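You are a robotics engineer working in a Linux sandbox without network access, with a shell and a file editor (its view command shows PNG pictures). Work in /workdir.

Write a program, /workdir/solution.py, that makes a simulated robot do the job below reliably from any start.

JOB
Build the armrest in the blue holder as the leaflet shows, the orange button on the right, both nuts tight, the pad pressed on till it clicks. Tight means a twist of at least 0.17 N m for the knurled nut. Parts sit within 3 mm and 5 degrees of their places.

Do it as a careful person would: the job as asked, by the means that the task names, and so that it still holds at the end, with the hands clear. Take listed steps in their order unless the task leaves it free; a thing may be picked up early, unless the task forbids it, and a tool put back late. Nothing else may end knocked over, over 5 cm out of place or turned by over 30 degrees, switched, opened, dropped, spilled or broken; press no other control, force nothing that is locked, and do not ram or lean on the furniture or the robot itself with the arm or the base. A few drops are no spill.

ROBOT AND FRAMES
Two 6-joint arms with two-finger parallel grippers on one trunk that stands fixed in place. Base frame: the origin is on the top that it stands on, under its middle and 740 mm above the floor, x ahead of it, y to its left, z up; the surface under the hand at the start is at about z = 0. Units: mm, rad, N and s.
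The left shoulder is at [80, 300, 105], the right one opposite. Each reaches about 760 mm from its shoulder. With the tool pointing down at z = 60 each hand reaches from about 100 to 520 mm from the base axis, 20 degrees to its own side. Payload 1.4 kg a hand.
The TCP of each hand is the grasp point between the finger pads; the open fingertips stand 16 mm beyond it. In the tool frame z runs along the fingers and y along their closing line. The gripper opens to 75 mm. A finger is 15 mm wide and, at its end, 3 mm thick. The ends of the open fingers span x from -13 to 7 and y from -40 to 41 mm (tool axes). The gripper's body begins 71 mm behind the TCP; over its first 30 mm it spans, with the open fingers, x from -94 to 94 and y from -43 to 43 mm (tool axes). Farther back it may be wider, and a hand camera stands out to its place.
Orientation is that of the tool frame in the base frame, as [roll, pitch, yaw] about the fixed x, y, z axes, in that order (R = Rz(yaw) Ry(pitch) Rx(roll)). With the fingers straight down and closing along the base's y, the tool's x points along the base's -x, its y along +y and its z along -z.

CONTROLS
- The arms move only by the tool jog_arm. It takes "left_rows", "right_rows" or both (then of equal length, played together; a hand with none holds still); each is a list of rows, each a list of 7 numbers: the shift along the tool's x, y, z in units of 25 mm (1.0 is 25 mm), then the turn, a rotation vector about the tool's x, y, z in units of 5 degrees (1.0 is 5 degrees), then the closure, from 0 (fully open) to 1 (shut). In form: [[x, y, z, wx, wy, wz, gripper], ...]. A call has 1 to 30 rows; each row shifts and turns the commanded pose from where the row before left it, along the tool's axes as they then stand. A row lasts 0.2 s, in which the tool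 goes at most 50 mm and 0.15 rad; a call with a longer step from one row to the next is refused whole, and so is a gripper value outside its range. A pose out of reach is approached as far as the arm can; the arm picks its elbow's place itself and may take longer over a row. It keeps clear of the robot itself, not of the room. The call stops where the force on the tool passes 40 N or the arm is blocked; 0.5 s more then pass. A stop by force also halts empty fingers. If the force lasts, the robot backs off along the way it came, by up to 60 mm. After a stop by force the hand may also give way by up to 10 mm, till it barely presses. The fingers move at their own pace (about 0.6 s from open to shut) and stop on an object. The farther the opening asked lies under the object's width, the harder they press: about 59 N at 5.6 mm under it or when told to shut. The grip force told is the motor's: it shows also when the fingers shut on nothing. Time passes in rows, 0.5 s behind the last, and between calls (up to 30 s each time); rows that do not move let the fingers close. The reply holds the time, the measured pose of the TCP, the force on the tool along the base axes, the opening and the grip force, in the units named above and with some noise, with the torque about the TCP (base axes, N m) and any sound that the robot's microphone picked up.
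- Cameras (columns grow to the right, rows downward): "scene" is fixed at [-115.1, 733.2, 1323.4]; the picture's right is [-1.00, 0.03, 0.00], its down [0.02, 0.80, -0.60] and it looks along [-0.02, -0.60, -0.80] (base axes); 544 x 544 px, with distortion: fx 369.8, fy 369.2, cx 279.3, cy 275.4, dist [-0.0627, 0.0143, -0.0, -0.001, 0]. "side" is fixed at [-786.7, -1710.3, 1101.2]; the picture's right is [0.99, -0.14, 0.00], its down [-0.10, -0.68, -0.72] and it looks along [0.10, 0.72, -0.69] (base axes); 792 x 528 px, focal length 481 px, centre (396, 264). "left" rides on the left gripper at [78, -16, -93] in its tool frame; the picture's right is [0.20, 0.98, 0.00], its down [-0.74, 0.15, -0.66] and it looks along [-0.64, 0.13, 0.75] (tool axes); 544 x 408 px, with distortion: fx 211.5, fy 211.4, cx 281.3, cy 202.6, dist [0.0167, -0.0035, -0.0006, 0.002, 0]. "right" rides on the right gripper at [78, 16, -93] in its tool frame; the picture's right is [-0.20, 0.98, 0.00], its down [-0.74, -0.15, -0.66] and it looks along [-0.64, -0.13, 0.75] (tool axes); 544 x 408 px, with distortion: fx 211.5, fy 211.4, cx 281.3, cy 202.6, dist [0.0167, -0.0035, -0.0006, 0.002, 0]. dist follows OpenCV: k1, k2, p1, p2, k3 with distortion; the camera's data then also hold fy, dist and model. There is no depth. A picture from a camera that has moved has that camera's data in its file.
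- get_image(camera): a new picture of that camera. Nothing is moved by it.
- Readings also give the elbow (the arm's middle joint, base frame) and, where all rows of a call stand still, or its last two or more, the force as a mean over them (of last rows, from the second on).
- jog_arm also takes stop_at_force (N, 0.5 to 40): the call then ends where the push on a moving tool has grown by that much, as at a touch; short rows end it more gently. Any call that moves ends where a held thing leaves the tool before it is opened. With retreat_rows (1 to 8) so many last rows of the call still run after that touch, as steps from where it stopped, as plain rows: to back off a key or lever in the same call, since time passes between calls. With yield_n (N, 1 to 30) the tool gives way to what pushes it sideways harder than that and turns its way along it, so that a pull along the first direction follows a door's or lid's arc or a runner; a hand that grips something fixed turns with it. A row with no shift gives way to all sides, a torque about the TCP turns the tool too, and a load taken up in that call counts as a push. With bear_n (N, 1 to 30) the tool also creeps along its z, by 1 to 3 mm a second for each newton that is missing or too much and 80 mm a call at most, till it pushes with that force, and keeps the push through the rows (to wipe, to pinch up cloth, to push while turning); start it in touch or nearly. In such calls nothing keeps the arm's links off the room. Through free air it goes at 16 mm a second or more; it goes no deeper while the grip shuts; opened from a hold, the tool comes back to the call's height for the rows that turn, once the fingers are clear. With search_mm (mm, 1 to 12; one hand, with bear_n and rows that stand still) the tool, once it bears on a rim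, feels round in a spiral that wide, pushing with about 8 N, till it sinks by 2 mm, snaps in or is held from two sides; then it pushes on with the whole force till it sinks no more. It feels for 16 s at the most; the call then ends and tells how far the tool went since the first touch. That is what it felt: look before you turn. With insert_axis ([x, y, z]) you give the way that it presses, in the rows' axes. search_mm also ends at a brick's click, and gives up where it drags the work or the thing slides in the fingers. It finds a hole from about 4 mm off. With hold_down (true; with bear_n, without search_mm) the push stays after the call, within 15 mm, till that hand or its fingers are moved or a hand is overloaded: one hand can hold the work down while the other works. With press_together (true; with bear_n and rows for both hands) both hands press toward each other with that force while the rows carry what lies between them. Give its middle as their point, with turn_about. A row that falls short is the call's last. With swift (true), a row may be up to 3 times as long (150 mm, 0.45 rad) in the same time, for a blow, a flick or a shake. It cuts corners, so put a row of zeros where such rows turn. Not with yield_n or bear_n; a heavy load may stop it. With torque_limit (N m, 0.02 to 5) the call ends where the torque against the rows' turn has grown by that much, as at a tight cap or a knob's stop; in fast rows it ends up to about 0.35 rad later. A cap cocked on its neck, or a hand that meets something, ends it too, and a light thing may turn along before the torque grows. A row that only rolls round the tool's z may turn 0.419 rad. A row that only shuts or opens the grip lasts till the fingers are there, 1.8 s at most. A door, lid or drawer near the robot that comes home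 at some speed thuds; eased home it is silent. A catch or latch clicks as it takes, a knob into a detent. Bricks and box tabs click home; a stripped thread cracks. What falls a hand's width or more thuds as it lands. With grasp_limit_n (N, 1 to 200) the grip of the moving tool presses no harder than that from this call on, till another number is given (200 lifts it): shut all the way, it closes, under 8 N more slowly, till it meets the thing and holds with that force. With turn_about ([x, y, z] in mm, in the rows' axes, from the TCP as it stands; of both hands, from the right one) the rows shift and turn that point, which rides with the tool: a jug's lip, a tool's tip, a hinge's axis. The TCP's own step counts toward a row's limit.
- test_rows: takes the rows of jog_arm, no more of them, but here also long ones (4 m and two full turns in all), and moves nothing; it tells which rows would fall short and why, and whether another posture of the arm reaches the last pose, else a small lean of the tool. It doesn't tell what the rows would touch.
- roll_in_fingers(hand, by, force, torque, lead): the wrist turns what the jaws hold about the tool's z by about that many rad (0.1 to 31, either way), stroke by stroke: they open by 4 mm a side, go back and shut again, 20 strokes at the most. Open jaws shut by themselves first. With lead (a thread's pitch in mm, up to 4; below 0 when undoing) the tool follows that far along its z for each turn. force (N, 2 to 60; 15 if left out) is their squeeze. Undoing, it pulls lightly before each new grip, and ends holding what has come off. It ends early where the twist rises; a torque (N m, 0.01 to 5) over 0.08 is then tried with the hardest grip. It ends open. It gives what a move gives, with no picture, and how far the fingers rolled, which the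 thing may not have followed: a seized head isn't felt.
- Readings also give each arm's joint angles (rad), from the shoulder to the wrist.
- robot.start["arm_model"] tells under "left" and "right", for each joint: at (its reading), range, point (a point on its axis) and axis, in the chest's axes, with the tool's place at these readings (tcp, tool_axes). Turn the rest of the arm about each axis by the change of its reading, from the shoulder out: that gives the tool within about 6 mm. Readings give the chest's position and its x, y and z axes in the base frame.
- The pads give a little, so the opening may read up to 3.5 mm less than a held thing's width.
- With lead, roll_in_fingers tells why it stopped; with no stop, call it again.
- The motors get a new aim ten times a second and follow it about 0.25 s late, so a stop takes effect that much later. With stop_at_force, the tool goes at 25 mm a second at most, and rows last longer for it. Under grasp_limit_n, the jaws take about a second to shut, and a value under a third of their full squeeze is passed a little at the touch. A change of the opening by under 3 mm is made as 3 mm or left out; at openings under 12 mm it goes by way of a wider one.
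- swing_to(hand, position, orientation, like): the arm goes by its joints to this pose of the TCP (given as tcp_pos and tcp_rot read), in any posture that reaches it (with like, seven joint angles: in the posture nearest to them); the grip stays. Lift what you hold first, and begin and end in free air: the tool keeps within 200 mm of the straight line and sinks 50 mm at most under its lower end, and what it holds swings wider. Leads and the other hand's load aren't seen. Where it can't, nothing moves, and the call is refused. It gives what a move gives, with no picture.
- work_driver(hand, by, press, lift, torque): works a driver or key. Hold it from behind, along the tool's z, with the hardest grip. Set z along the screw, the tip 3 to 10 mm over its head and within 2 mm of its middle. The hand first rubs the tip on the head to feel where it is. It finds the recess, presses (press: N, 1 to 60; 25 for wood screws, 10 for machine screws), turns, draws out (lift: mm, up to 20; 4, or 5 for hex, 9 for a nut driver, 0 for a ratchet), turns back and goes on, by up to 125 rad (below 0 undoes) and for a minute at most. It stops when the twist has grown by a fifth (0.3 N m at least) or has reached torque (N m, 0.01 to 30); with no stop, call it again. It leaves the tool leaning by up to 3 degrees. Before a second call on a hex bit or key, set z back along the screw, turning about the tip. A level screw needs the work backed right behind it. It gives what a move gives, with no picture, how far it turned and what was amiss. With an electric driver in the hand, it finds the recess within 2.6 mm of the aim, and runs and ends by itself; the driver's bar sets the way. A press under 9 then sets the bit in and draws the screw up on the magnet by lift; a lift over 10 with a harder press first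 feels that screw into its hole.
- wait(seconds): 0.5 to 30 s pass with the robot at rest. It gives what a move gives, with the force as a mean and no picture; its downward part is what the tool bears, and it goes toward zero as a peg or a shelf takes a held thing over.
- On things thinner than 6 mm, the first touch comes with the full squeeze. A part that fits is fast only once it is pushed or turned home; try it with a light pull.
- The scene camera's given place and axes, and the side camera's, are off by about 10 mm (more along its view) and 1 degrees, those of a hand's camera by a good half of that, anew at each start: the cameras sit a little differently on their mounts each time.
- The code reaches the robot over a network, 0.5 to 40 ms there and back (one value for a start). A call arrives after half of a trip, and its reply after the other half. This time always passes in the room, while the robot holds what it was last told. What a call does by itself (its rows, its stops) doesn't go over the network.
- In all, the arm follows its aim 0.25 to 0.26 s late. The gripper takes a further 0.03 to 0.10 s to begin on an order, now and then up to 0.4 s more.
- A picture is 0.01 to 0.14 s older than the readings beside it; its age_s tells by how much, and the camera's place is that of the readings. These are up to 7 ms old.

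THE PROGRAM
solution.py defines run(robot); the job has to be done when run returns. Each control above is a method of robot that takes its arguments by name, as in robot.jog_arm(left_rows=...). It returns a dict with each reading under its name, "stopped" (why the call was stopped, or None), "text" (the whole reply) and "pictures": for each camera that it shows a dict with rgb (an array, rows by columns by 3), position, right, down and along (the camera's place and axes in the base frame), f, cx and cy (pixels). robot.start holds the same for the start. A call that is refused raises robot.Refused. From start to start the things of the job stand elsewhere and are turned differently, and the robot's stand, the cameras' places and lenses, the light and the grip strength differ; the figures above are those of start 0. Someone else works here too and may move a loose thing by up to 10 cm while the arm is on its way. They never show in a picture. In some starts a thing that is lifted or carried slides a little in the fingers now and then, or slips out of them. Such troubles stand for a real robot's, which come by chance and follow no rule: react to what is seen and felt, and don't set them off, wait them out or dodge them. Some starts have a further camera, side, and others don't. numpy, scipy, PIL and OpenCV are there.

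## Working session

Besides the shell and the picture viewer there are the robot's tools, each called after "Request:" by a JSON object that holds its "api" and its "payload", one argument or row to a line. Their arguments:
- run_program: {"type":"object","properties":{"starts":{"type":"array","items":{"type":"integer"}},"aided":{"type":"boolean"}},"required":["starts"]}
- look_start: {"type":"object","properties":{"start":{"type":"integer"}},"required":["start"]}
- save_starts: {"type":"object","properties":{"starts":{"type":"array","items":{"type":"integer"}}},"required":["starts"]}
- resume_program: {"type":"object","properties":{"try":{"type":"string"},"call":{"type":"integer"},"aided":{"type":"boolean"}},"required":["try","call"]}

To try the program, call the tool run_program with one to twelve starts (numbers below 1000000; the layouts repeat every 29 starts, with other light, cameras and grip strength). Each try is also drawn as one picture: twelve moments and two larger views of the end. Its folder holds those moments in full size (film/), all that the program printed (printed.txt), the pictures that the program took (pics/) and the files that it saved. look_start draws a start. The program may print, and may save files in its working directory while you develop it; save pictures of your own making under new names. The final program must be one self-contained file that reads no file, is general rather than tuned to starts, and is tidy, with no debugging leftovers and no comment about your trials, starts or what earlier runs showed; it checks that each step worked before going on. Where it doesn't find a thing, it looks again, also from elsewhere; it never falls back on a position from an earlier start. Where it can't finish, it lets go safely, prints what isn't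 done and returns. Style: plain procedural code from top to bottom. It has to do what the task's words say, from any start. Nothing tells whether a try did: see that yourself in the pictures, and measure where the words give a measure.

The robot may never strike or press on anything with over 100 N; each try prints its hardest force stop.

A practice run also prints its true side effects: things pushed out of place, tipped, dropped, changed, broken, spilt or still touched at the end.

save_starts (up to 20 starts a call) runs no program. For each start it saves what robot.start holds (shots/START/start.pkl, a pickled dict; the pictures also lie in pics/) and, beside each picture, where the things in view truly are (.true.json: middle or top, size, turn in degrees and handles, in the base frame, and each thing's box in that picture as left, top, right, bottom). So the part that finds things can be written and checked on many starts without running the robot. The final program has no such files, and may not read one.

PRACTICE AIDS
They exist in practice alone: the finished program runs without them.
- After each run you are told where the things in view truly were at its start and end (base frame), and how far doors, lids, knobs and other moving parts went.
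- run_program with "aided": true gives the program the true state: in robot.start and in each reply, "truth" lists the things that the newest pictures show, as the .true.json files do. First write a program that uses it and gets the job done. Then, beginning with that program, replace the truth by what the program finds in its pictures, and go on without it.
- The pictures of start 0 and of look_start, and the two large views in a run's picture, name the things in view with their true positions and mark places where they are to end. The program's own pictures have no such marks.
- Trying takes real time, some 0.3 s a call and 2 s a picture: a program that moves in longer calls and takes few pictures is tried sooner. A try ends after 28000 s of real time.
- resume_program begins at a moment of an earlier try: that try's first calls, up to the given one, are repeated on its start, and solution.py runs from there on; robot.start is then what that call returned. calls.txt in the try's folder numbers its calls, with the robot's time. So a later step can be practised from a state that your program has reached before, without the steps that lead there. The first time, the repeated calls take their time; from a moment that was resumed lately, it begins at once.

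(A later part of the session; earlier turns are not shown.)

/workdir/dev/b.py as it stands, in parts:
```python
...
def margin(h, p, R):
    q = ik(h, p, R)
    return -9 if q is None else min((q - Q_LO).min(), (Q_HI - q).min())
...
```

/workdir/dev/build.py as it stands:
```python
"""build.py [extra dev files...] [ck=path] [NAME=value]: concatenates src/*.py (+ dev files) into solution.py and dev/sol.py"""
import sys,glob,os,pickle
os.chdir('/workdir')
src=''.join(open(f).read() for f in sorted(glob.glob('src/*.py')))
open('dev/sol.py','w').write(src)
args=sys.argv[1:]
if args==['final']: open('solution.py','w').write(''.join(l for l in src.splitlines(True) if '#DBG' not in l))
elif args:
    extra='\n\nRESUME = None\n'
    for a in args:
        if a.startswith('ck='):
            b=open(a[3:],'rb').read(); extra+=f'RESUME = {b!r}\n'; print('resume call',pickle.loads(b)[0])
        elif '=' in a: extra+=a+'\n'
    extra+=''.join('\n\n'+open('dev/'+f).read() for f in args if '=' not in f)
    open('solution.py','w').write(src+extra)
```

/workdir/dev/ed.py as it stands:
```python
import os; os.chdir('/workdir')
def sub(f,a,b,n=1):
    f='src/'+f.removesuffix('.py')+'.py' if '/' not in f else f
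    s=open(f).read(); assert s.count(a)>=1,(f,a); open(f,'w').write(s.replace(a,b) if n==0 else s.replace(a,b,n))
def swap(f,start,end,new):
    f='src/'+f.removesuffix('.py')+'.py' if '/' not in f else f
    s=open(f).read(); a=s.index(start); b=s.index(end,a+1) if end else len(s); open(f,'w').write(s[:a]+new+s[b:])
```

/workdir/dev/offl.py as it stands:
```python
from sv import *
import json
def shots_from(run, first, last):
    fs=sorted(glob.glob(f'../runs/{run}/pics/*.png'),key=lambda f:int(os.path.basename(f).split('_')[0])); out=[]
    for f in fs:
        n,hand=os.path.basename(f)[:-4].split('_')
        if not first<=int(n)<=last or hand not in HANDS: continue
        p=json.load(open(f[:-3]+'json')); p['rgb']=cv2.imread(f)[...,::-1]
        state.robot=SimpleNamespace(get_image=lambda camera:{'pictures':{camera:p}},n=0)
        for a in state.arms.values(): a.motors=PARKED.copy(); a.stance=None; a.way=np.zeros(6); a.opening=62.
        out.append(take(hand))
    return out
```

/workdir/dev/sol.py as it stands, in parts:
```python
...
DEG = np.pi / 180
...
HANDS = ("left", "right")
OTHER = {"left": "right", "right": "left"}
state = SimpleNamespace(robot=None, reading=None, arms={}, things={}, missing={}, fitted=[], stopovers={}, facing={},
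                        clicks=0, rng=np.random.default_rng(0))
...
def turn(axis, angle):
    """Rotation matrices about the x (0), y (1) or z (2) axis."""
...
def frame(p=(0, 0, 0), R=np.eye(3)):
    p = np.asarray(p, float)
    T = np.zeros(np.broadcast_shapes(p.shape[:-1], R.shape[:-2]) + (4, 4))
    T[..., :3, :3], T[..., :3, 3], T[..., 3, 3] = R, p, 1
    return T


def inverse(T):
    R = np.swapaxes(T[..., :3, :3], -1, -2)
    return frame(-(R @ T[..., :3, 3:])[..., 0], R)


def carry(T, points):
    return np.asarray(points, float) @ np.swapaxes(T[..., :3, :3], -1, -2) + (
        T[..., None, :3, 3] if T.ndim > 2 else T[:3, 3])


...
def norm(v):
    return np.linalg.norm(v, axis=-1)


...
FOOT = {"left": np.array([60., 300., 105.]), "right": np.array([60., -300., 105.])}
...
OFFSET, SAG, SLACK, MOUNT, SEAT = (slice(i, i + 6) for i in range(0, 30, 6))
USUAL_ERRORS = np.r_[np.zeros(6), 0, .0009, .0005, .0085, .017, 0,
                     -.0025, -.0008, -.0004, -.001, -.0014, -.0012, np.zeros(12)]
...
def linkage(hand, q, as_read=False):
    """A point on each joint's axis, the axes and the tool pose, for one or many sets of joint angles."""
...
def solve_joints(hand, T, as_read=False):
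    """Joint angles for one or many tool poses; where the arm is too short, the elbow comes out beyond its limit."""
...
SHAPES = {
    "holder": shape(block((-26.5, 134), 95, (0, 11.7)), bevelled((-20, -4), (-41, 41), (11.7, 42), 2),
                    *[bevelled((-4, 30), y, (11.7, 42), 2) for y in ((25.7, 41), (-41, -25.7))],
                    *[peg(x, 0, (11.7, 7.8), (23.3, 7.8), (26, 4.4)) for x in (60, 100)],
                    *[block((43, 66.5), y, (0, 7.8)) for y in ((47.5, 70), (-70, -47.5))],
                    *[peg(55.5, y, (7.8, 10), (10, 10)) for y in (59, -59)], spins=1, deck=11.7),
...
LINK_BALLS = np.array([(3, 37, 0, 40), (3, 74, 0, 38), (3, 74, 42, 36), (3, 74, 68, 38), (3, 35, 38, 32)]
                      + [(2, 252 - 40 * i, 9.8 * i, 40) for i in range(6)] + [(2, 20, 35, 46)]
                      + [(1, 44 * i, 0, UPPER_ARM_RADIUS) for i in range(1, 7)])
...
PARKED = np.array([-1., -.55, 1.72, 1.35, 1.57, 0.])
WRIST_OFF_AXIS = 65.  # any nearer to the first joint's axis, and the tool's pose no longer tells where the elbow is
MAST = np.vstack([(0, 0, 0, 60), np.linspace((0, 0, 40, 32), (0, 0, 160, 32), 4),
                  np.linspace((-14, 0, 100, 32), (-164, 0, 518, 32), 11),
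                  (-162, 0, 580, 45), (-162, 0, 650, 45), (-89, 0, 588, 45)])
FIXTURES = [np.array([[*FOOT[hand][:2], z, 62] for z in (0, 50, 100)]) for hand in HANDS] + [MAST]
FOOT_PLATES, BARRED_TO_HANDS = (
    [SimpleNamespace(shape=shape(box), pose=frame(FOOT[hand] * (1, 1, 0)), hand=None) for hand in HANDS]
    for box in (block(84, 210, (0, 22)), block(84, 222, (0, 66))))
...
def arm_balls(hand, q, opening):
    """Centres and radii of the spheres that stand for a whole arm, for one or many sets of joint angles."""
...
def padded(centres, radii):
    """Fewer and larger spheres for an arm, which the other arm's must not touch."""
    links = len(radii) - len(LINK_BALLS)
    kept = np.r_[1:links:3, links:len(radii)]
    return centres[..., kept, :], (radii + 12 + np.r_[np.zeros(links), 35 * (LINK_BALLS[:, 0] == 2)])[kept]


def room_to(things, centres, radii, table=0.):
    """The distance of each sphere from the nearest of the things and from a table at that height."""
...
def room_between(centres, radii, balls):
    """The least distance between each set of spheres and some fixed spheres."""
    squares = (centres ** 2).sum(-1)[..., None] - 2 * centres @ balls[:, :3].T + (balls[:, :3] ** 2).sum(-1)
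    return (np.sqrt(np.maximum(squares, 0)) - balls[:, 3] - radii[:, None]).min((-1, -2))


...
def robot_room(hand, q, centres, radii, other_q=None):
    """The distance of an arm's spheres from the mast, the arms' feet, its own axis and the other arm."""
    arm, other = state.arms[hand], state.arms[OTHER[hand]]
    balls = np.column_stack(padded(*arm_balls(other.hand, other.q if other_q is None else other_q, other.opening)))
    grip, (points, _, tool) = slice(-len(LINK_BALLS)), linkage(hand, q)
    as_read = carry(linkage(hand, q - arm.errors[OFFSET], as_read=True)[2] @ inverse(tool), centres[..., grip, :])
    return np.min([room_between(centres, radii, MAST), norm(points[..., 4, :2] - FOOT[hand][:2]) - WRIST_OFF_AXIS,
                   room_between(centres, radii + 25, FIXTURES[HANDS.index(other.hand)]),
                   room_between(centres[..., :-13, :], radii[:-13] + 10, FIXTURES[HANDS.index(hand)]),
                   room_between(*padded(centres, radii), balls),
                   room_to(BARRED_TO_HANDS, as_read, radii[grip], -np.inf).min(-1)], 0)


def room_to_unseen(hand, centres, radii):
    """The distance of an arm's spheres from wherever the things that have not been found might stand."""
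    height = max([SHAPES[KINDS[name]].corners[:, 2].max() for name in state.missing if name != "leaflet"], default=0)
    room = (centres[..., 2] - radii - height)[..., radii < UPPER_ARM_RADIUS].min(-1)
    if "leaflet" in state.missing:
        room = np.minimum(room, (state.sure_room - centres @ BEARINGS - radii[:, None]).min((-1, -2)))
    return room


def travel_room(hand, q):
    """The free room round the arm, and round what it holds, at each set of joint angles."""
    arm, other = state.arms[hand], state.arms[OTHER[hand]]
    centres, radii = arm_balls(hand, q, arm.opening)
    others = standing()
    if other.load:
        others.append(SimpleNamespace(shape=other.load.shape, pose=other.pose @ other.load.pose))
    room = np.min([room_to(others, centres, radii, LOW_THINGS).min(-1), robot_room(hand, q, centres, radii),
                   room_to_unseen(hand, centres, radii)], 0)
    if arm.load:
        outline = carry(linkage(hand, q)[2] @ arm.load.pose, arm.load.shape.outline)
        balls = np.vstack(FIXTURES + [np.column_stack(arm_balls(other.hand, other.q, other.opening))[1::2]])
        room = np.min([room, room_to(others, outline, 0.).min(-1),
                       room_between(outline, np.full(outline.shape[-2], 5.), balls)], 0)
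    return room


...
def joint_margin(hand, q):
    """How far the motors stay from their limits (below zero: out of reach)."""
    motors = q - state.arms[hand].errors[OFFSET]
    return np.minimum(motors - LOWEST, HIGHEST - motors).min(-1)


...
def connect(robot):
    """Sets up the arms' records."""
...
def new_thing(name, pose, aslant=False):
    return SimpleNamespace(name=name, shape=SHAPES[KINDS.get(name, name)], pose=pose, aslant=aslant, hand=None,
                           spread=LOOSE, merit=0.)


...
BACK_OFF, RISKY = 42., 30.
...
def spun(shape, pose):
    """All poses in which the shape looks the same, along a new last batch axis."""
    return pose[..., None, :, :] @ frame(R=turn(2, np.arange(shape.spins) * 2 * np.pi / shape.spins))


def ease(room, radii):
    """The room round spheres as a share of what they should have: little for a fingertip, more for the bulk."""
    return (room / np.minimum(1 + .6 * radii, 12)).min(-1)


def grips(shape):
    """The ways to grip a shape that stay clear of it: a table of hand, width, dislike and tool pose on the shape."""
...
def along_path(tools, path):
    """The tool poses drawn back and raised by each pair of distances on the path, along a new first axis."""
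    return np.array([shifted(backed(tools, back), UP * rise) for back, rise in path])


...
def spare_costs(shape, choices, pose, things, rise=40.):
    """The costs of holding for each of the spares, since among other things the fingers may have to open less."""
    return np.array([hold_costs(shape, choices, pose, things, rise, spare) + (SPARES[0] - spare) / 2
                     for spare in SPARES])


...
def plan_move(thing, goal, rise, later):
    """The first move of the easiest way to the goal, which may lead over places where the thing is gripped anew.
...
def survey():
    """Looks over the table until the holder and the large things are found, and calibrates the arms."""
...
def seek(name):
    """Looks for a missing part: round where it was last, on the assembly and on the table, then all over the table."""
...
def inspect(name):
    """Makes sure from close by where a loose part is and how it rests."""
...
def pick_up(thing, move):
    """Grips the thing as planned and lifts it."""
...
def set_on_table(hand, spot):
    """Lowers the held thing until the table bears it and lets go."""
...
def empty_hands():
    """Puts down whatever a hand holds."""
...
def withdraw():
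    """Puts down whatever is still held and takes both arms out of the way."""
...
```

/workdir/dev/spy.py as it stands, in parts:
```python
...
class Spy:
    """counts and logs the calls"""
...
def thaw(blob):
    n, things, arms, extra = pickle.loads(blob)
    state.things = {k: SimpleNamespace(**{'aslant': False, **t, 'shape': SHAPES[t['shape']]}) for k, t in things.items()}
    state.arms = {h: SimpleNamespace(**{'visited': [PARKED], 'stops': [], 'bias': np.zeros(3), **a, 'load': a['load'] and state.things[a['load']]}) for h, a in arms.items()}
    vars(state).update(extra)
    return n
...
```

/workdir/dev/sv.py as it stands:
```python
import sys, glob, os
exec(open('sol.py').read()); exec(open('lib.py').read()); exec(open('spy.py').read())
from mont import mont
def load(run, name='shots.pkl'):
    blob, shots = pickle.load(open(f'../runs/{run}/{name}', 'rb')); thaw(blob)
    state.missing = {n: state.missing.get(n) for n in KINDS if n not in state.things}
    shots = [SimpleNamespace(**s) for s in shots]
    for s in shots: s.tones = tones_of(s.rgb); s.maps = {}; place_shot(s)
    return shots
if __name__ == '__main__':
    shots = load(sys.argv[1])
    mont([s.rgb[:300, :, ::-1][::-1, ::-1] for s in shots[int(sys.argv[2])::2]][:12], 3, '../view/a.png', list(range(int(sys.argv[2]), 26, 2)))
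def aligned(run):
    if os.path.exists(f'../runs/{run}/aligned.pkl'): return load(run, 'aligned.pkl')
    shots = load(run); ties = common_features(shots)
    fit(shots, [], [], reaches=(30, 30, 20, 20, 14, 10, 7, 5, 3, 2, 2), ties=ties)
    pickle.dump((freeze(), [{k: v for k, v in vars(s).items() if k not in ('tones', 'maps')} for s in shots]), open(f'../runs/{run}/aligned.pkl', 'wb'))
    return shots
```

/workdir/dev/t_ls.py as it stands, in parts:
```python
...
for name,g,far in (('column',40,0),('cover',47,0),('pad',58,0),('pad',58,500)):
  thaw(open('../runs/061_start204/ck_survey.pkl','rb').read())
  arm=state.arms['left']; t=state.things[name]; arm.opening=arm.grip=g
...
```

View /workdir/view/a.png

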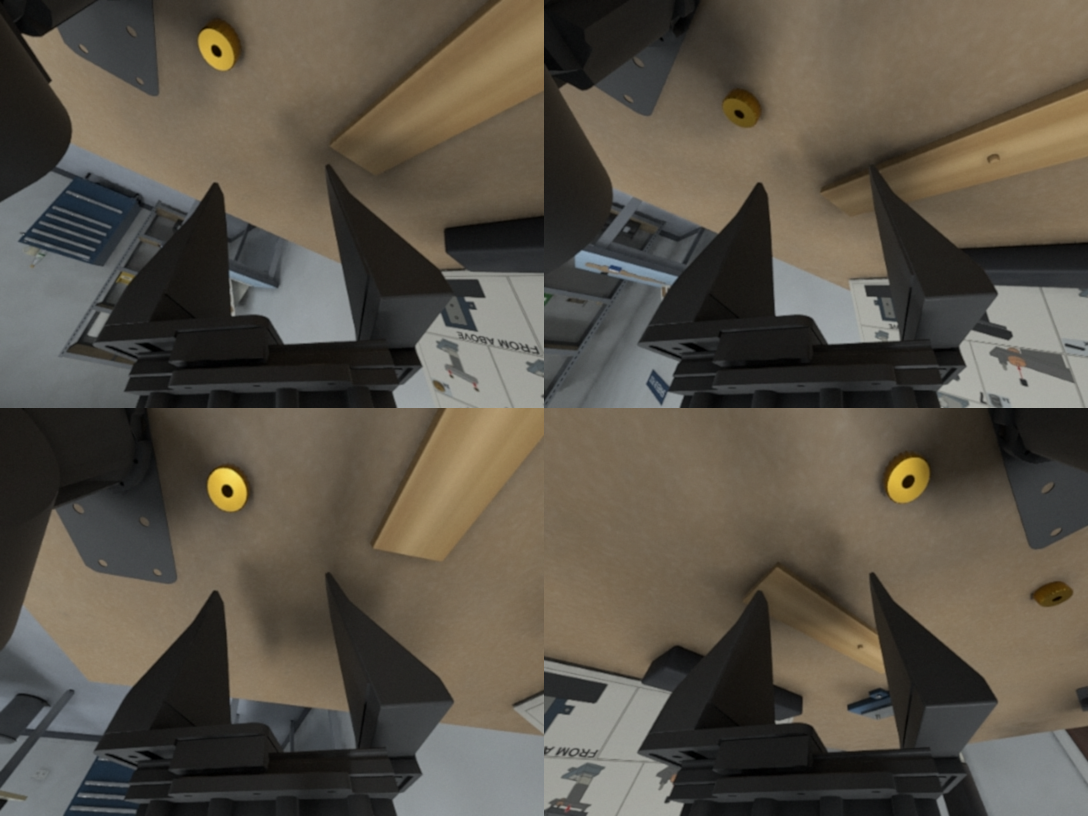

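```bash
cd /workdir; python dev/build.py; cd dev; export OPENBLAS_NUM_THREADS=1; cat > t_foot.py <<'EOF'
from offl import *
np.set_printoptions(precision=2,suppress=True,linewidth=200)
thaw(open('../runs/061_start204/ck_survey.pkl','rb').read())
for a in state.arms.values(): a.errors=USUAL_ERRORS.copy()
board=new_thing('board',frame((256,-230,0),turn(2,-np.pi/2)))
pad=new_thing('pad',frame((441,-250,0),turn(2,-98*DEG)))
things=[board,pad]
sh=SHAPES['nut']; ch=grips(sh)
print(len(ch))
for y in (-380,-340,-318,-300,-260,-220):
    print(y,[round(float(spare_costs(sh,ch,frame((x,y,0)),things).min()),1) for x in (118,124,130,136,142,148,154,160,170)])
pose=frame((136,-318,0)); path=((0, 0), (BACK_OFF / 2, 0), (BACK_OFF, 0), (0, 20), (0, 40))
for hand in HANDS:
    c=ch[ch['hand']==hand]; tools=(spun(sh,pose)[:,None]@c['hold']).reshape(-1,4,4)
    low=carry(tools, np.array([(86., 0, -104), (-80, 0, -72)]))[..., 2].min(1) > 18
    tools=tools[low]; q=solve_joints(hand,along_path(tools,path)); m=joint_margin(hand,q).min(0)
    print(hand,len(tools),'margin ok',(m>.03).sum())
    ok=m>.03; q=q[:,ok]; tools=tools[ok]; m=m[ok]
    if not len(m): continue
    centres,radii=arm_balls(hand,q,28)
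    r1=ease(room_to(things,centres,radii),radii).min(0)
    arm,other=state.arms[hand],state.arms[OTHER[hand]]
    balls = np.column_stack(padded(*arm_balls(other.hand, PARKED, other.opening)))
    grip,(points,_,tool)=slice(-len(LINK_BALLS)),linkage(hand,q)
    as_read = carry(linkage(hand, q - arm.errors[OFFSET], as_read=True)[2] @ inverse(tool), centres[..., grip, :])
    R=np.array([room_between(centres, radii, MAST), norm(points[..., 4, :2] - FOOT[hand][:2]) - WRIST_OFF_AXIS,
                   room_between(centres, radii + 25, FIXTURES[HANDS.index(other.hand)]),
                   room_between(centres[..., :-13, :], radii[:-13] + 10, FIXTURES[HANDS.index(hand)]),
                   room_between(*padded(centres, radii), balls),
                   room_to(BARRED_TO_HANDS, as_read, radii[grip], -np.inf).min(-1)])
    Rm=R.min(1); tot=np.minimum(Rm.min(0),r1*20)
    for i in np.argsort(-tot)[:8]: print(tools[i][:3,2],tools[i][:3,0],round(m[i],2),round(r1[i],2),Rm[:,i], R[:,:,i].min(0))
EOF
python t_foot.py
```

```text
288
-380 [35.6, 3.1, 2.6, 2.3, 2.2, 1.9, 1.7, 1.4, 1.2]
-340 [inf, inf, 35.4, 34.0, 3.1, 2.5, 2.3, 1.9, 1.4]
-318 [inf, inf, inf, inf, 35.5, 3.3, 3.2, 2.4, 1.7]
-300 [inf, inf, inf, inf, inf, 34.0, 3.3, 2.5, 1.8]
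-260 [inf, inf, inf, 35.0, 3.3, 2.7, 2.2, 1.9, 1.4]
-220 [8.8, 2.7, 2.1, 1.8, 1.6, 1.4, 1.2, 1.2, 1.1]
left 864 margin ok 13
[-0.18 -0.68 -0.71] [ 0.18  0.68 -0.71] 0.37 0.65 [ 76.29 443.25 -53.08 363.63 -29.92  -1.09] [-53.08 -41.39 -32.94 -46.44 -39.93]
[-0.18 -0.68 -0.71] [ 0.18  0.68 -0.71] 0.37 0.33 [ 75.27 443.88 -53.69 364.21 -29.91  -1.28] [-53.69 -42.54 -33.86 -47.75 -40.66]
[-0.17 -0.62 -0.77] [ 0.2   0.74 -0.64] 0.03 0.41 [ 50.92 458.76 -56.54 369.11 -34.49  -2.8 ] [-56.54 -46.84 -37.28 -49.8  -41.55]
[-0.   -0.64 -0.77] [ 0.    0.77 -0.64] 0.21 1.6 [ 58.87 449.62 -59.46 359.86 -44.73  -6.  ] [-59.46 -53.52 -43.21 -57.25 -48.59]
[-0.   -0.64 -0.77] [ 0.    0.77 -0.64] 0.21 0.41 [ 58.2  450.26 -59.79 360.38 -44.4   -6.75] [-59.79 -54.7  -43.7  -58.04 -49.67]
[-0.   -0.71 -0.71] [ 0.    0.71 -0.71] 0.49 0.65 [ 78.42 433.07 -60.16 354.28 -42.19  -8.89] [-60.16 -52.43 -41.88 -55.69 -47.67]
[-0.   -0.71 -0.71] [ 0.    0.71 -0.71] 0.49 0.33 [ 77.27 433.77 -60.55 354.94 -41.88 -11.09] [-60.55 -53.6  -42.69 -56.43 -49.09]
[ 0.17 -0.62 -0.77] [-0.2   0.74 -0.64] 0.21 0.41 [ 51.03 450.55 -66.95 367.28 -51.45 -19.57] [-66.57 -66.95 -57.03 -66.89 -63.25]
right 864 margin ok 442
[-0.55  0.15 -0.82] [-0.79  0.21  0.57] 0.13 0.49 [235.46 150.89 471.47  -0.28 351.29  23.67] [-0.28 15.5  24.7   3.3   0.77]
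[-0.55  0.15 -0.82] [-0.79  0.21  0.57] 0.14 0.33 [235.53 150.32 471.51  -2.06 351.81  23.12] [-2.06 15.57 24.28  3.39  0.23]
[-0.5   0.29 -0.82] [-0.71  0.41  0.57] 0.13 0.59 [238.59 148.8  475.09  -3.33 361.2   20.43] [-2.56 11.66 20.82 -0.65 -3.33]
[-0.5   0.29 -0.82] [-0.71  0.41  0.57] 0.14 0.33 [238.68 148.23 475.15  -3.87 361.84  19.93] [-3.43 11.75 20.4  -0.54 -3.87]
[-0.57  0.   -0.82] [-0.82  0.    0.57] 0.13 0.59 [231.69 149.56 467.48  -4.15 338.49  27.51] [-4.15 12.55 21.77  0.2  -2.44]
[-0.64  0.   -0.77] [-0.77  0.    0.64] 0.11 -0.26 [233.04 159.62 467.83  -2.3  347.56  27.65] [-1.48 14.27 24.93  0.23 -2.3 ]
[-0.62  0.17 -0.77] [-0.74  0.2   0.64] 0.1 -0.26 [237.49 160.98 472.59   0.91 364.24  23.81] [ 1.69 17.2  27.83  3.33  0.91]
[-0.56  0.32 -0.77] [-0.66  0.38  0.64] 0.11 -0.26 [241.25 158.85 476.94  -3.18 377.59  20.55] [-2.36 13.37 23.96 -0.63 -3.18]
```

```bash
cd /workdir; python - <<'EOF'
import cv2,numpy as np,glob
ims=[]
for s in (222,223,224,225,227,228,229,230,231):
    fs=sorted(glob.glob(f'runs/062_start{s}/film/*'))
    im=cv2.imread(fs[-1]) if 'scene' in fs[-1] or True else None
    f=cv2.imread(f'runs/062_start{s}/film.png')[600:1000,120:520]
    f=cv2.resize(f,(520,520)); cv2.putText(f,str(s),(5,20),0,.7,(0,255,255),2); ims.append(f)
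print(fs)
cv2.imwrite('view/a.png',np.vstack([np.hstack(ims[i:i+3]) for i in (0,3,6)]))
EOF
grep -n "travel_room\|robot_room" src/*.py; sed -n '/^def route/,/^def park/p' src/d_arm.py | head -120; cat dev/x_job.py
```

```text
['runs/062_start231/film/00_0s.png', 'runs/062_start231/film/01_39s.png', 'runs/062_start231/film/02_82s.png', 'runs/062_start231/film/03_166s.png', 'runs/062_start231/film/04_250s.png', 'runs/062_start231/film/05_361s.png', 'runs/062_start231/film/06_595s.png', 'runs/062_start231/film/07_819s.png', 'runs/062_start231/film/08_1070s.png', 'runs/062_start231/film/09_1264s.png', 'runs/062_start231/film/10_1478s.png', 'runs/062_start231/film/11_1700s.png']
src/d_arm.py:80:def robot_room(hand, q, centres, radii, other_q=None):
src/d_arm.py:102:def travel_room(hand, q):
src/d_arm.py:109:    room = np.min([room_to(others, centres, radii, LOW_THINGS).min(-1), robot_room(hand, q, centres, radii),
src/d_arm.py:323:    end_room = travel_room(hand, ends)
src/d_arm.py:329:        blocked = np.flatnonzero(travel_room(hand, line) < needed)
src/d_arm.py:342:    for aim in (aim for batch in np.array_split(aims, 30) for aim in batch[travel_room(hand, batch) > wanted]):
src/g_plan.py:71:        room = np.minimum(room[clear], robot_room(hand, q[:, clear], centres[:, clear], radii, PARKED).min(0) / 20)
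src/h_z_look.py:25:        able = able[travel_room(hand, q[able]) > 20]
def route(hand, goal, wanted=22.):
    """Waypoints in joint space to the goal, clear of all that is known: legs grow from both ends until they meet."""
    start = state.arms[hand].q
    ends = np.array([start, goal])
    end_room = travel_room(hand, ends)

    def reach(a, b):
        """How far the straight line keeps the wanted room, or near the ends the room that those have."""
        line = np.linspace(a, b, int(abs(b - a).max() / .03) + 3)
        needed = np.minimum(wanted, (end_room - 1 + 40 * abs(line[:, None] - ends).max(-1)).min(-1))
        blocked = np.flatnonzero(travel_room(hand, line) < needed)
        return line[blocked[0] * 2 // 3] if len(blocked) else b

    def shortened(path):
        points, kept = [*np.concatenate([np.linspace(a, b, 3, False) for a, b in zip(path, path[1:])]), path[-1]], [0]
        while kept[-1] < len(points) - 1:
            onward = range(len(points) - 1, kept[-1], -1)
            kept.append(next((i for i in onward if reach(points[kept[-1]], points[i]) is points[i]), kept[-1] + 1))
        return [points[i] for i in kept]

    if reach(start, goal) is goal:
        return [goal]
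    trees, aims = ([[start]], [[goal]]), detours(hand, start, goal)
    for aim in (aim for batch in np.array_split(aims, 30) for aim in batch[travel_room(hand, batch) > wanted]):
        paths = [min(tree, key=lambda path: norm((path[-1] - aim) * EFFORT)) for tree in trees]
        tips = [reach(path[-1], aim) for path in paths]
        if tips[0] is tips[1]:
            return shortened(shortened(paths[1] + [aim] + paths[0][::-1])[::-1])[1:]
        for tree, path, tip in zip(trees, paths, tips):
            if abs(tip - path[-1]).max() > .1:
                tree.append(path + [tip])
    if wanted > 10:
        return route(hand, goal, wanted / 2)
    raise Trouble(f"no free way for the {hand} arm")


def travel(hand, q):
    """Moves the arm through free air to these joint angles."""
    arm = state.arms[hand]
    waypoints = route(hand, q)
    arm.visited += waypoints
    if drive(hand, spaced(hand, arm.motors, list(motor_angles(hand, np.array(waypoints))), .55 if arm.load else .85)):
        raise Trouble(f"the {hand} arm was stopped on its way")
def save_shots(shots, name='shots.pkl'):
    pickle.dump((freeze(), [{k: v for k, v in vars(s).items() if k not in ('tones', 'maps')} for s in shots]), open(name, 'wb'))
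def report(name, found, _r=report):
    if 'holder' in state.things and state.robot.n > 60: _r(name, found)
_find = find
def find(shots, name, region=WHOLE_TABLE, level=0., **kw):
    if state.robot.n > 60: save_shots(shots, f'find_{state.robot.n}_{name[:3]}.pkl')
    return _find(shots, name, region, level, **kw)
_stock = take_stock
def take_stock(shots):
    save_shots(shots); _stock(shots)
    print(' '.join(f"{n[:3]} {support(shots, x)[0]:.2f}" + ('L' if x.spread is LOOSE else '') + (f' t{np.arccos(x.pose[2,2])/DEG:.0f}' if x.pose[2, 2] < .99 else '') + ';' for n, x in state.things.items() if n != 'wall'), 'MISSING', list(state.missing))
def run(robot):
    import resource, sys, re
    out, sys.stdout = sys.stdout, open('log.txt', 'w', buffering=1)
    try:
        if RESUME:
            state.robot = Spy(robot); state.robot.n = thaw(RESUME); note(robot.start)
            if globals().get('DROP'):
                state.robot.n = DROP
                for h in HANDS:
                    state.arms[h].closure = 1 - state.arms[h].opening / 75
                    if state.arms[h].load: t = unload(h); forget(t, [globals().get('AT', t.pose[:3, 3])])
                    command_anew(h)
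        else:
            connect(Spy(robot)); state.done = []; survey(); checkpoint('survey')
        for step in STEPS.values():
            if step.name in state.done: continue
            if globals().get('UNTIL') == step.name: return
            if globals().get('FLIP') == step.name: state.fitted.remove(step.name); turn_over(state.things[step.name]); checkpoint('flipped')
            held = [h for h in HANDS if state.arms[h].load]
            if held:
                thing = state.arms[held[0]].load; guide_on(held[0], step)
                if is_seated(step, thing.pose): state.fitted.append(step.name)
            if step.name not in state.fitted:
                fit_part(step)
                if KINDS[step.name] in ('nut', 'pad'): checkpoint(step.name + '_loose')
            if KINDS[step.name] == "nut": tighten(state.things[step.name])
            if step.name == "pad": press_pad()
            state.done.append(step.name); checkpoint(step.name)
        withdraw()
        print('ALL DONE')
    except Exception: traceback.print_exc(file=__import__('sys').stdout)
    finally:
        dump(); sys.stdout = out; L = open('log.txt').read().split('\n')
        print(' / '.join(l.strip().replace('Trying again: the ', '')[:70] for l in L if re.match(r'Trying|   STOP|   SOUND|   SHORT|REFUSED|ALL|.*(Error|Trouble)', l))[-700:])
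        print('done', len(state.done), 'calls', state.robot.n, 'cpu', round(time.process_time()), 'MB', resource.getrusage(resource.RUSAGE_SELF).ru_maxrss // 1024)
_enter = enter
def enter(*a):
    try: return _enter(*a)
    except Trouble as t:
        state.fails = getattr(state, 'fails', 0) + ('lined up' in str(t))
        if state.fails >= globals().get('GIVEUP', 99): raise RuntimeError('gave up')
        raise
```

View /workdir/view/a.png

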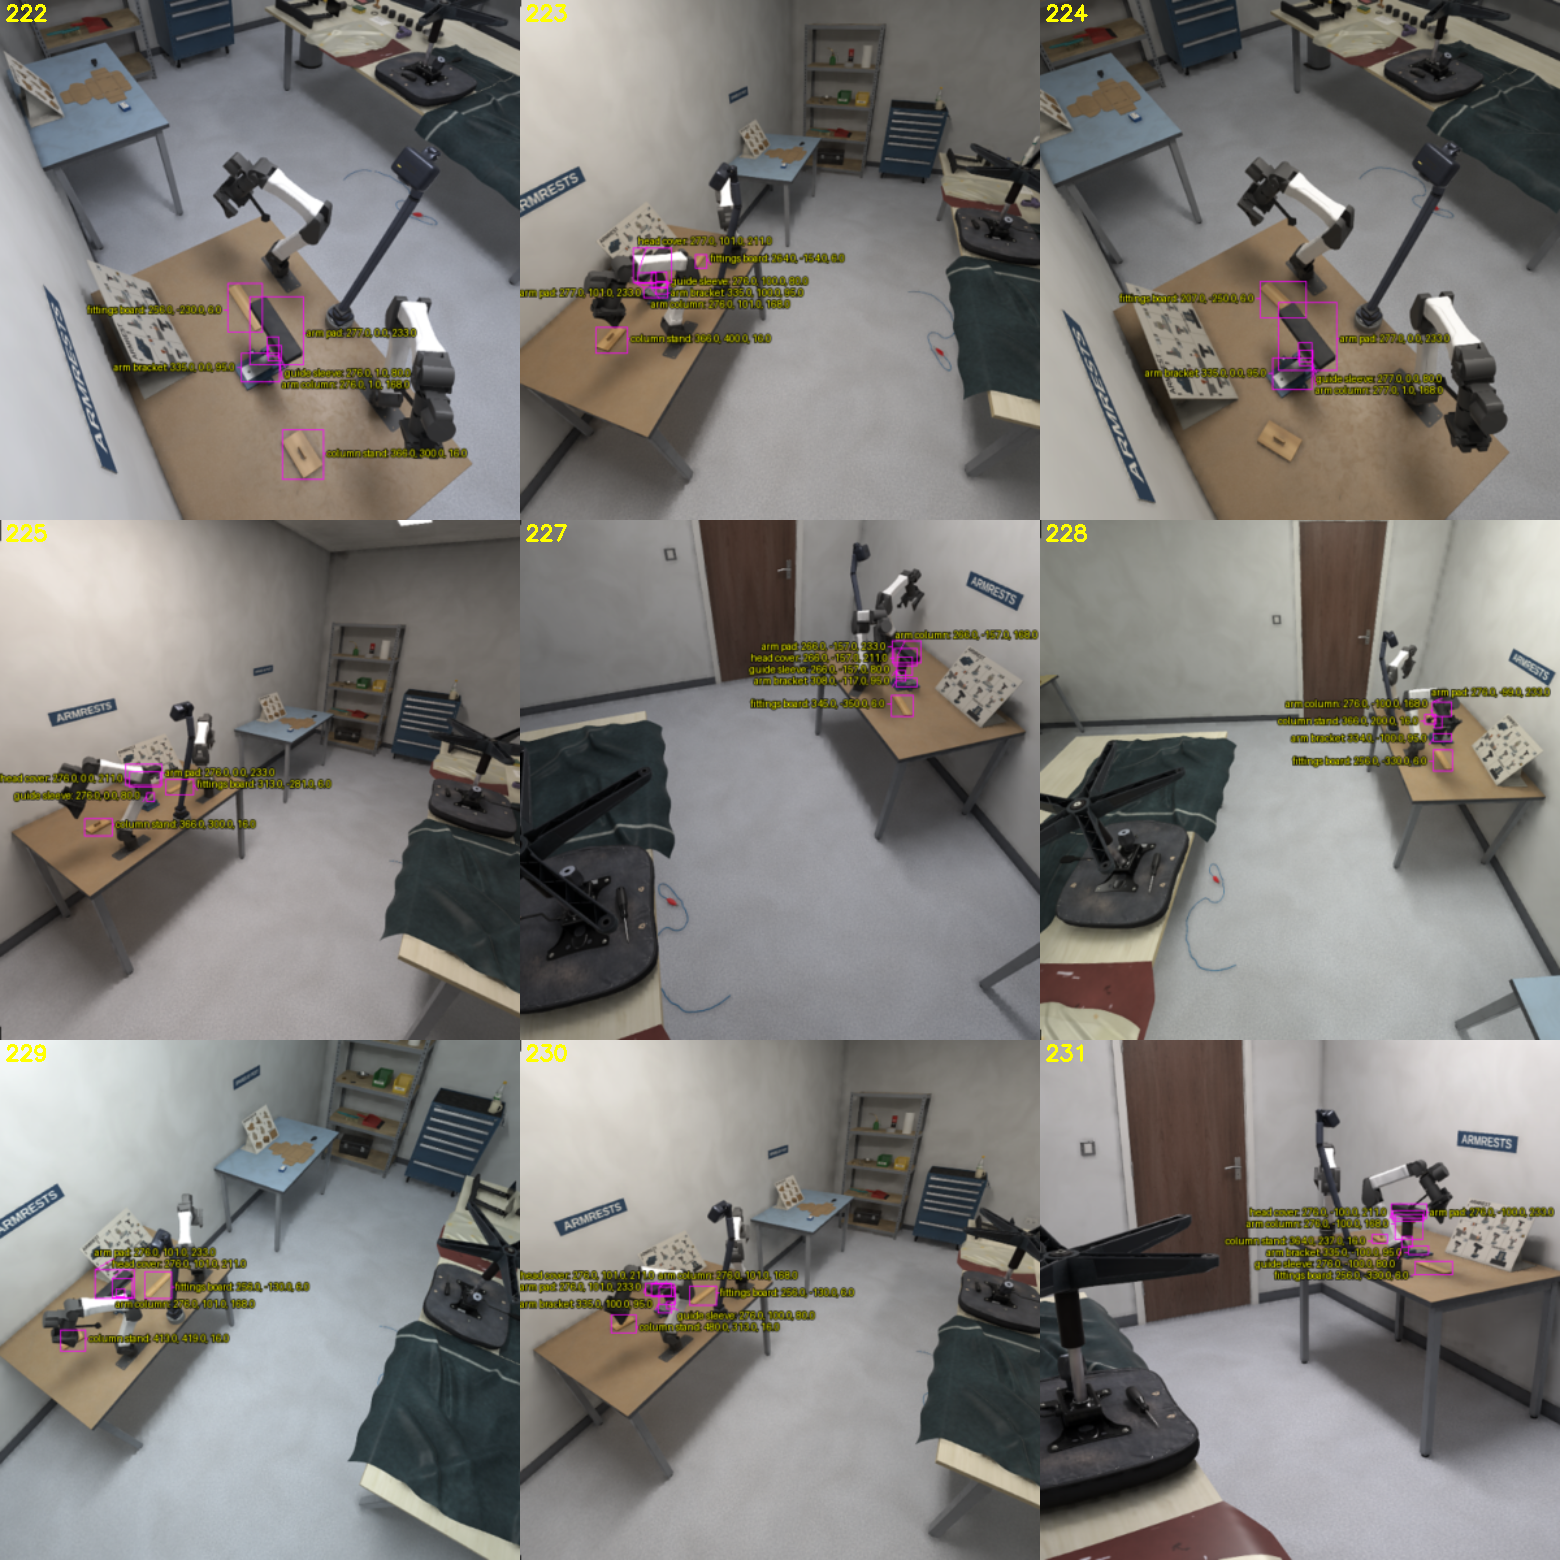

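```bash
cd /workdir; cat > dev/e.py <<'EOF'
from ed import *
sub('d_arm', '''    """The distance of an arm's spheres from the mast, the arms' feet, its own axis and the other arm."""''',
 '''    """The distance of an arm's spheres from the mast, the foot plates, its own axis and the other arm."""''')
sub('d_arm', '''                   room_between(centres[..., :-13, :], radii[:-13] + 10, FIXTURES[HANDS.index(hand)]),
''', '')
sub('d_arm', '''def room_to_unseen(hand, centres, radii):''', '''def room_to_foot(hand, centres, radii):
    """The distance of the hand's spheres from its own arm's foot, less a generous margin."""
    return room_between(centres[..., :-13, :], radii[:-13] + 10, FIXTURES[HANDS.index(hand)])


def room_to_unseen(hand, centres, radii):''')
sub('d_arm', '''                   room_to_unseen(hand, centres, radii)], 0)''', '''                   room_to_foot(hand, centres, radii), room_to_unseen(hand, centres, radii)], 0)''')
sub('g_plan', '''        room = np.minimum(room[clear], robot_room(hand, q[:, clear], centres[:, clear], radii, PARKED).min(0) / 20)
''', '''        foot = room_to_foot(hand, centres[:, clear], radii).min(0)
        room = np.min([room[clear], robot_room(hand, q[:, clear], centres[:, clear], radii, PARKED).min(0) / 20,
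                       np.maximum(foot / 20, .35 + foot / 100)], 0)  # as a last resort, that margin is used up
''')
EOF
(cd dev; python e.py); grep -n "robot_room" src/*.py
cat > dev/x_foot.py <<'EOF'
def run(robot):
    connect(Spy(robot)); survey()
    name = min(("first nut", "second nut"), key=lambda n: state.things[n].pose[1, 3])
    for spot in ((136, -318), (128, -296), (124, -335), (180, -400)):
        try:
            for n in list(state.missing):
                if n == name: seek(n)
            for _ in range(3):
                inspect(name); thing = state.things[name]
                move = plan_move(thing, frame((*spot, 0)), 25, [])
                print("move", spot, thing.pose[:3, 3], move.hand, move.opening, move.goal is None, move.hold[2, :3])
                pick_up(thing, move)
                set_on_table(move.hand, frame((*spot, 0)) if move.goal is None else move.goal)
                if move.goal is None: break
        except Trouble as t:
            print("TROUBLE", t); empty_hands()
    inspect(name); print(state.things[name].pose[:3, 3])
    withdraw()
EOF
python dev/build.py; (cd dev; OPENBLAS_NUM_THREADS=1 python t_foot.py | head -7); python dev/build.py lib.py spy.py x_foot.py; cat dev/spy.py | head -40
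```

```text
src/d_arm.py:80:def robot_room(hand, q, centres, radii, other_q=None):
src/d_arm.py:113:    room = np.min([room_to(others, centres, radii, LOW_THINGS).min(-1), robot_room(hand, q, centres, radii),
src/g_plan.py:72:        room = np.min([room[clear], robot_room(hand, q[:, clear], centres[:, clear], radii, PARKED).min(0) / 20,
288
-380 [33.5, 3.1, 2.6, 2.3, 2.2, 1.9, 1.7, 1.4, 1.2]
-340 [36.0, 34.7, 34.0, 33.7, 3.1, 2.5, 2.3, 1.9, 1.4]
-318 [36.1, 35.1, 34.5, 34.1, 33.7, 3.3, 3.2, 2.4, 1.7]
-300 [inf, 35.4, 34.7, 34.3, 33.9, 33.6, 3.3, 2.5, 1.8]
-260 [35.9, 34.6, 34.0, 33.7, 3.3, 2.7, 2.2, 1.9, 1.4]
-220 [8.8, 2.7, 2.1, 1.8, 1.6, 1.4, 1.2, 1.2, 1.1]
import base64, zlib, traceback
class Spy:
    """counts and logs the calls"""
    def __init__(s, robot, n=0): s.r, s.n, s.start, s.Refused = robot, n, robot.start, robot.Refused
    def __getattr__(s, name):
        def call(**kw):
            try: r = getattr(s.r, name)(**kw)
            except s.r.Refused as e:
                print('REFUSED', name, e); raise
            s.n += 1
            if name != 'get_image':
                if r.get('stopped'): print('   STOP', s.n, r['stopped'])
                if 'out of reach' in r['text']: print('   SHORT', s.n, r['text'][r['text'].find('out of reach'):].split('\n')[0])
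                for l in r['text'].split('\n'):
                    if 'leant' in l: print('   SOUND', s.n, l)
                i = r['text'].find('heard:')
                if i >= 0: print('   SOUND', s.n, r['text'][i:i + 100].split('\n')[0])
            LOG.append(dict(n=s.n, name=name, kw=kw, r={k: v for k, v in r.items() if k != 'pictures'}))
            return r
        return call
def freeze():
    things = {k: {**vars(t), 'shape': [n for n, s in SHAPES.items() if s is t.shape][0]} for k, t in state.things.items()}
    arms = {h: {**vars(a), 'load': a.load and a.load.name, 'stance': None} for h, a in state.arms.items()}
    extra = {k: v for k, v in vars(state).items() if k not in ('robot', 'things', 'arms', 'shots', 'reading')}
    return pickle.dumps((getattr(state.robot, 'n', 0), things, arms, extra))
def thaw(blob):
    n, things, arms, extra = pickle.loads(blob)
    state.things = {k: SimpleNamespace(**{'aslant': False, **t, 'shape': SHAPES[t['shape']]}) for k, t in things.items()}
    state.arms = {h: SimpleNamespace(**{'visited': [PARKED], 'stops': [], 'bias': np.zeros(3), **a, 'load': a['load'] and state.things[a['load']]}) for h, a in arms.items()}
    vars(state).update(extra)
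    return n
def checkpoint(name):
    open(f'ck_{name.replace(" ", "_")}.pkl', 'wb').write(freeze()); print('== checkpoint', name, 'call', state.robot.n, 't', state.reading['t'], 'cpu', round(time.process_time()))
_take, _fit = take, fit
def take(hand):
    s = _take(hand); s.n = getattr(state.robot, 'n', 0); return s
FITS = []
def fit(shots, things, spreads, *a, **kw):
    if a: kw["reaches"] = a[0]
    rec = None
```

Request:
{"api": "run_program", "payload": {
  "starts": [226,222]
}}

```text
start 226: the program ran to its end; ended at 380 s after 173 calls; force stops 0; side effects: none; picture: runs/063_start226/film.png
truly, at the start (base frame, mm): arm bracket middle [142.0, 56.0, 83.0], turned 151.0 degrees; guide sleeve middle [565.0, 95.0, 20.0], turned 36.0 degrees; arm column middle [343.0, -20.0, 80.0], turned 50.0 degrees; height button middle [188.0, -218.0, 19.0], turned 40.0 degrees; button spring middle [366.0, 120.0, 6.0], turned -51.0 degrees; head cover middle [344.0, -260.0, 13.0], turned -95.0 degrees; knurled nut middle [92.0, -142.0, 6.0], turned 151.0 degrees; knurled nut middle [164.0, -268.0, 6.0], turned 75.0 degrees; arm pad middle [441.0, -250.0, 16.0], turned -98.0 degrees; column stand middle [366.0, 300.0, 16.0], turned -90.0 degrees; fittings board middle [256.0, -230.0, 6.0], turned -90.0 degrees; leaflet middle [612.0, -302.0, 133.0], turned -89.0 degrees
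truly, at the end (base frame, mm): arm bracket middle [142.0, 56.0, 83.0], turned 151.0 degrees; guide sleeve middle [565.0, 95.0, 20.0], turned 36.0 degrees; arm column middle [343.0, -20.0, 80.0], turned 50.0 degrees; height button middle [188.0, -218.0, 19.0], turned 40.0 degrees; button spring middle [366.0, 120.0, 6.0], turned -51.0 degrees; head cover middle [344.0, -260.0, 13.0], turned -95.0 degrees; knurled nut middle [92.0, -142.0, 6.0], turned 151.0 degrees; knurled nut middle [124.0, -334.0, 6.0], turned 33.0 degrees; arm pad middle [441.0, -250.0, 16.0], turned -98.0 degrees; fittings board middle [256.0, -230.0, 6.0], turned -90.0 degrees; column stand middle [366.0, 300.0, 16.0], turned -90.0 degrees
07] 94
  on table [-1.65  0.75  3.54  0.    0.01 -0.  ]
  first nut  68  | [ 138 -317    3] y-25 t0 c0.62 s0.77 m0.48 | [ 138 -317    3] y136 t0 c0.60 s0.78 m0.47 | [ 136 -315    5] y35 t32L c0.49 s0.46 m0.19
  inspect first nut right 3 [ 137.59 -316.97    2.8 ] 0 False 0.77
move (128, -296) [ 137.58 -316.97   -2.7 ] right 39.8 True [ 0.5   0.   -0.87]
  pick first nut [  0.88 125.49] [-0.93 -0.3  -0.37 -0.01  0.01 -0.  ] 107
  pick first nut [  0.89 142.98] [-0.93 -0.53 -0.95 -0.04  0.02  0.02] 109
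  width 21.8 [-0.12 -0.2  -2.8  -0.02 -0.02  0.  ]
  in hand 0.85 [-1.51 -0.79  0.24 -0.32 -0.27 -0.13] 116
   SHORT 117 out of reach, approached as far as the arm can: row 7 (row 7: the arm would meet the robot's body; short by 2.0 mm and 0.07 rad)
TROUBLE the right arm was stopped on its way
  in hand 0.93 [-0.74 -0.27  0.35  0.29 -2.08  0.19] 119
  in hand 0.95 [-0.41 -0.04  0.1   0.38 -1.4   0.28] 121
  on table [-0.26 -1.03  4.31 -0.01  0.   -0.  ]
  first nut  88  | [ 393 -443    4] y107 t0 c0.68 s0.82 m0.56 | [ 393 -442    5] y89 t0 c0.68 s0.81 m0.55 | [ 394 -443    6] y-102 t33L c0.66 s0.47 m0.26
  inspect first nut right 3 [ 393.34 -442.57    4.42] 0 False 0.82
move (124, -335) [ 393.34 -442.56   -1.08] right 39.8 True [ 0.57  0.   -0.82]
  pick first nut [  0.71 130.33] [-0.27  0.   -0.54  0.01 -0.   -0.02] 137
  pick first nut [  0.84 144.29] [-0.41  0.58 -1.53  0.01  0.01 -0.04] 139
  width 21.8 [-2.   -0.61 -1.83  0.01 -0.01 -0.01]
  in hand 0.96 [ 1.31 -0.86  2.87  0.05 -1.23  0.03] 146
  in hand 0.9 [ 0.32  0.17  0.06 -0.13  0.83 -0.14] 148
  on table [-0.37  1.05  4.01  0.01  0.    0.  ]
  first nut  109  | [ 125 -335    3] y-74 t0 c0.65 s0.80 m0.52 | [ 125 -335    3] y179 t0 c0.64 s0.80 m0.51 | [ 125 -333    6] y5 t36L c0.59 s0.50 m0.25
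  inspect first nut right 3 [ 125.09 -335.33    3.21] 0 False 0.8
move (180, -400) [ 125.09 -335.33   -2.29] right 39.8 True [ 0.57  0.   -0.82]
  pick first nut [  0.76 127.29] [-0.82 -0.56 -0.27  0.    0.   -0.01] 162
  pick first nut [  0.88 141.91] [-1.01 -0.77 -0.62 -0.    0.02 -0.01] 164
   SHORT 165 out of reach, approached as far as the arm can: row 2 (row 2: the arm would meet the robot's body; short by 4.0 mm and 0.0 rad)
TROUBLE the right hand met something
  first nut  127  | [ 125 -335    3] y-123 t0 c0.69 s0.84 m0.59 | [ 125 -335    3] y22 t0 c0.71 s0.83 m0.58 | [ 126 -333    3] y-27 t35L c0.58 s0.55 m0.27
  inspect first nut right 3 [ 125.14 -335.5     3.15] 0 False 0.84
[ 125.14 -335.5    -2.35]

start 222: the program ran to its end; ended at 375 s after 165 calls; force stops 0; side effects: none; picture: runs/063_start222/film.png
truly, at the start (base frame, mm): arm bracket middle [315.0, 168.0, 83.0], turned -86.0 degrees; guide sleeve middle [243.0, 382.0, 20.0], turned 66.0 degrees; arm column middle [192.0, 146.0, 68.0], turned -79.0 degrees; height button middle [325.0, -128.0, 19.0], turned 50.0 degrees; head cover middle [332.0, -401.0, 13.0], turned -84.0 degrees; knurled nut middle [133.0, -42.0, 6.0], turned -9.0 degrees; knurled nut middle [111.0, -176.0, 6.0], turned -115.0 degrees; arm pad middle [440.0, -230.0, 16.0], turned 84.0 degrees; column stand middle [366.0, 300.0, 16.0], turned -90.0 degrees; fittings board middle [256.0, -230.0, 6.0], turned -90.0 degrees; leaflet middle [621.0, -313.0, 133.0], turned -89.0 degrees
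truly, at the end (base frame, mm): arm bracket middle [315.0, 168.0, 83.0], turned -86.0 degrees; guide sleeve middle [243.0, 382.0, 20.0], turned 66.0 degrees; arm column middle [192.0, 146.0, 68.0], turned -79.0 degrees; height button middle [325.0, -128.0, 19.0], turned 50.0 degrees; head cover middle [332.0, -401.0, 13.0], turned -84.0 degrees; knurled nut middle [133.0, -42.0, 6.0], turned -9.0 degrees; knurled nut middle [177.0, -396.0, 6.0], turned 106.0 degrees; arm pad middle [440.0, -230.0, 16.0], turned 84.0 degrees; fittings board middle [256.0, -230.0, 6.0], turned -90.0 degrees; column stand middle [366.0, 300.0, 16.0], turned -90.0 degrees
35  1.44 -0.19] 89
  in hand 0.73 [-0.57 -0.14  0.55  0.04 -0.91  0.07] 91
  on table [-1.13  0.58  2.62  0.    0.   -0.  ]
  second nut 69  | [ 138 -316    4] y24 t0 c0.50 s0.78 m0.39 | [ 137 -317    4] y88 t0 c0.50 s0.78 m0.39 | [ 137 -318    9] y-15 t33L c0.47 s0.49 m0.20
  inspect second nut right 3 [ 137.52 -316.32    3.75] 0 False 0.78
move (128, -296) [ 137.52 -316.32   -1.75] right 39.8 True [ 0.57  0.   -0.82]
  pick second nut [  0.74 121.14] [-0.43 -0.01 -0.25 -0.01  0.    0.01] 106
   SHORT 107 out of reach, approached as far as the arm can: row 5 (row 5: the arm would meet the robot's body; short by 7.0 mm and 0.017 rad)
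TROUBLE the right hand met something
  second nut 91  | [ 137 -317    4] y-36 t0 c0.46 s0.79 m0.36 | [ 137 -317    4] y-36 t0 c0.45 s0.79 m0.35 | [ 136 -317    4] y34 t38L c0.42 s0.43 m0.16
  inspect second nut right 3 [ 137.25 -317.33    3.73] 0 False 0.79
move (124, -335) [ 137.25 -317.33   -1.77] right 39.8 True [ 0.57  0.   -0.82]
  pick second nut [  0.77 120.97] [-0.07  0.46 -0.37  0.    0.01  0.01] 118
  pick second nut [  0.87 136.43] [-0.1   0.56 -1.04 -0.    0.03  0.01] 120
  width 21.5 [ 0.5  -0.87 -1.16 -0.01  0.   -0.  ]
  in hand 0.95 [-1.45 -0.67  1.    0.05 -0.59  0.  ] 127
   SHORT 128 out of reach, approached as far as the arm can: row 16 (row 16: the arm would meet the robot's body; short by 5.0 mm and 0.017 rad)
TROUBLE the right arm was stopped on its way
  in hand 0.97 [-0.61 -0.18  0.56  0.23 -0.64  0.16] 130
  in hand 0.98 [-0.08  0.   -0.04  0.2  -0.35  0.13] 132
  on table [-0.71  0.59  3.3   0.   -0.    0.  ]
  second nut 118  | [ 257 -441    4] y84 t0 c0.66 s0.81 m0.53 | [ 257 -441    4] y-39 t0 c0.64 s0.80 m0.51 | [ 255 -443    3] y132 t34L c0.62 s0.50 m0.26
  inspect second nut right 3 [ 257.41 -441.12    4.27] 0 False 0.81
move (180, -400) [ 257.4  -441.12   -1.23] right 39.8 True [-0.  0. -1.]
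  pick second nut [  0.75 123.8 ] [-1.24 -0.76 -0.08  0.   -0.01 -0.03] 145
  pick second nut [  0.72 141.77] [-1.9  -1.46 -0.49  0.   -0.01 -0.02] 147
  width 21.5 [-0.17  0.1   0.18 -0.   -0.    0.  ]
  in hand 0.76 [-0.72 -0.42  1.63 -0.63  3.4   0.02] 151
  in hand 0.72 [-0.51 -0.24  0.94 -0.24  0.57  0.01] 153
  on table [ 0.65 -1.02  3.66 -0.   -0.   -0.  ]
  second nut 121  | [ 181 -395    3] y59 t0 c0.71 s0.80 m0.57 | [ 181 -395    4] y-71 t0 c0.67 s0.81 m0.54 | [ 181 -395    7] y115 t36L c0.59 s0.47 m0.24
  inspect second nut right 3 [ 180.8  -394.76    3.27] 0 False 0.8
[ 180.8  -394.76   -2.23]
```

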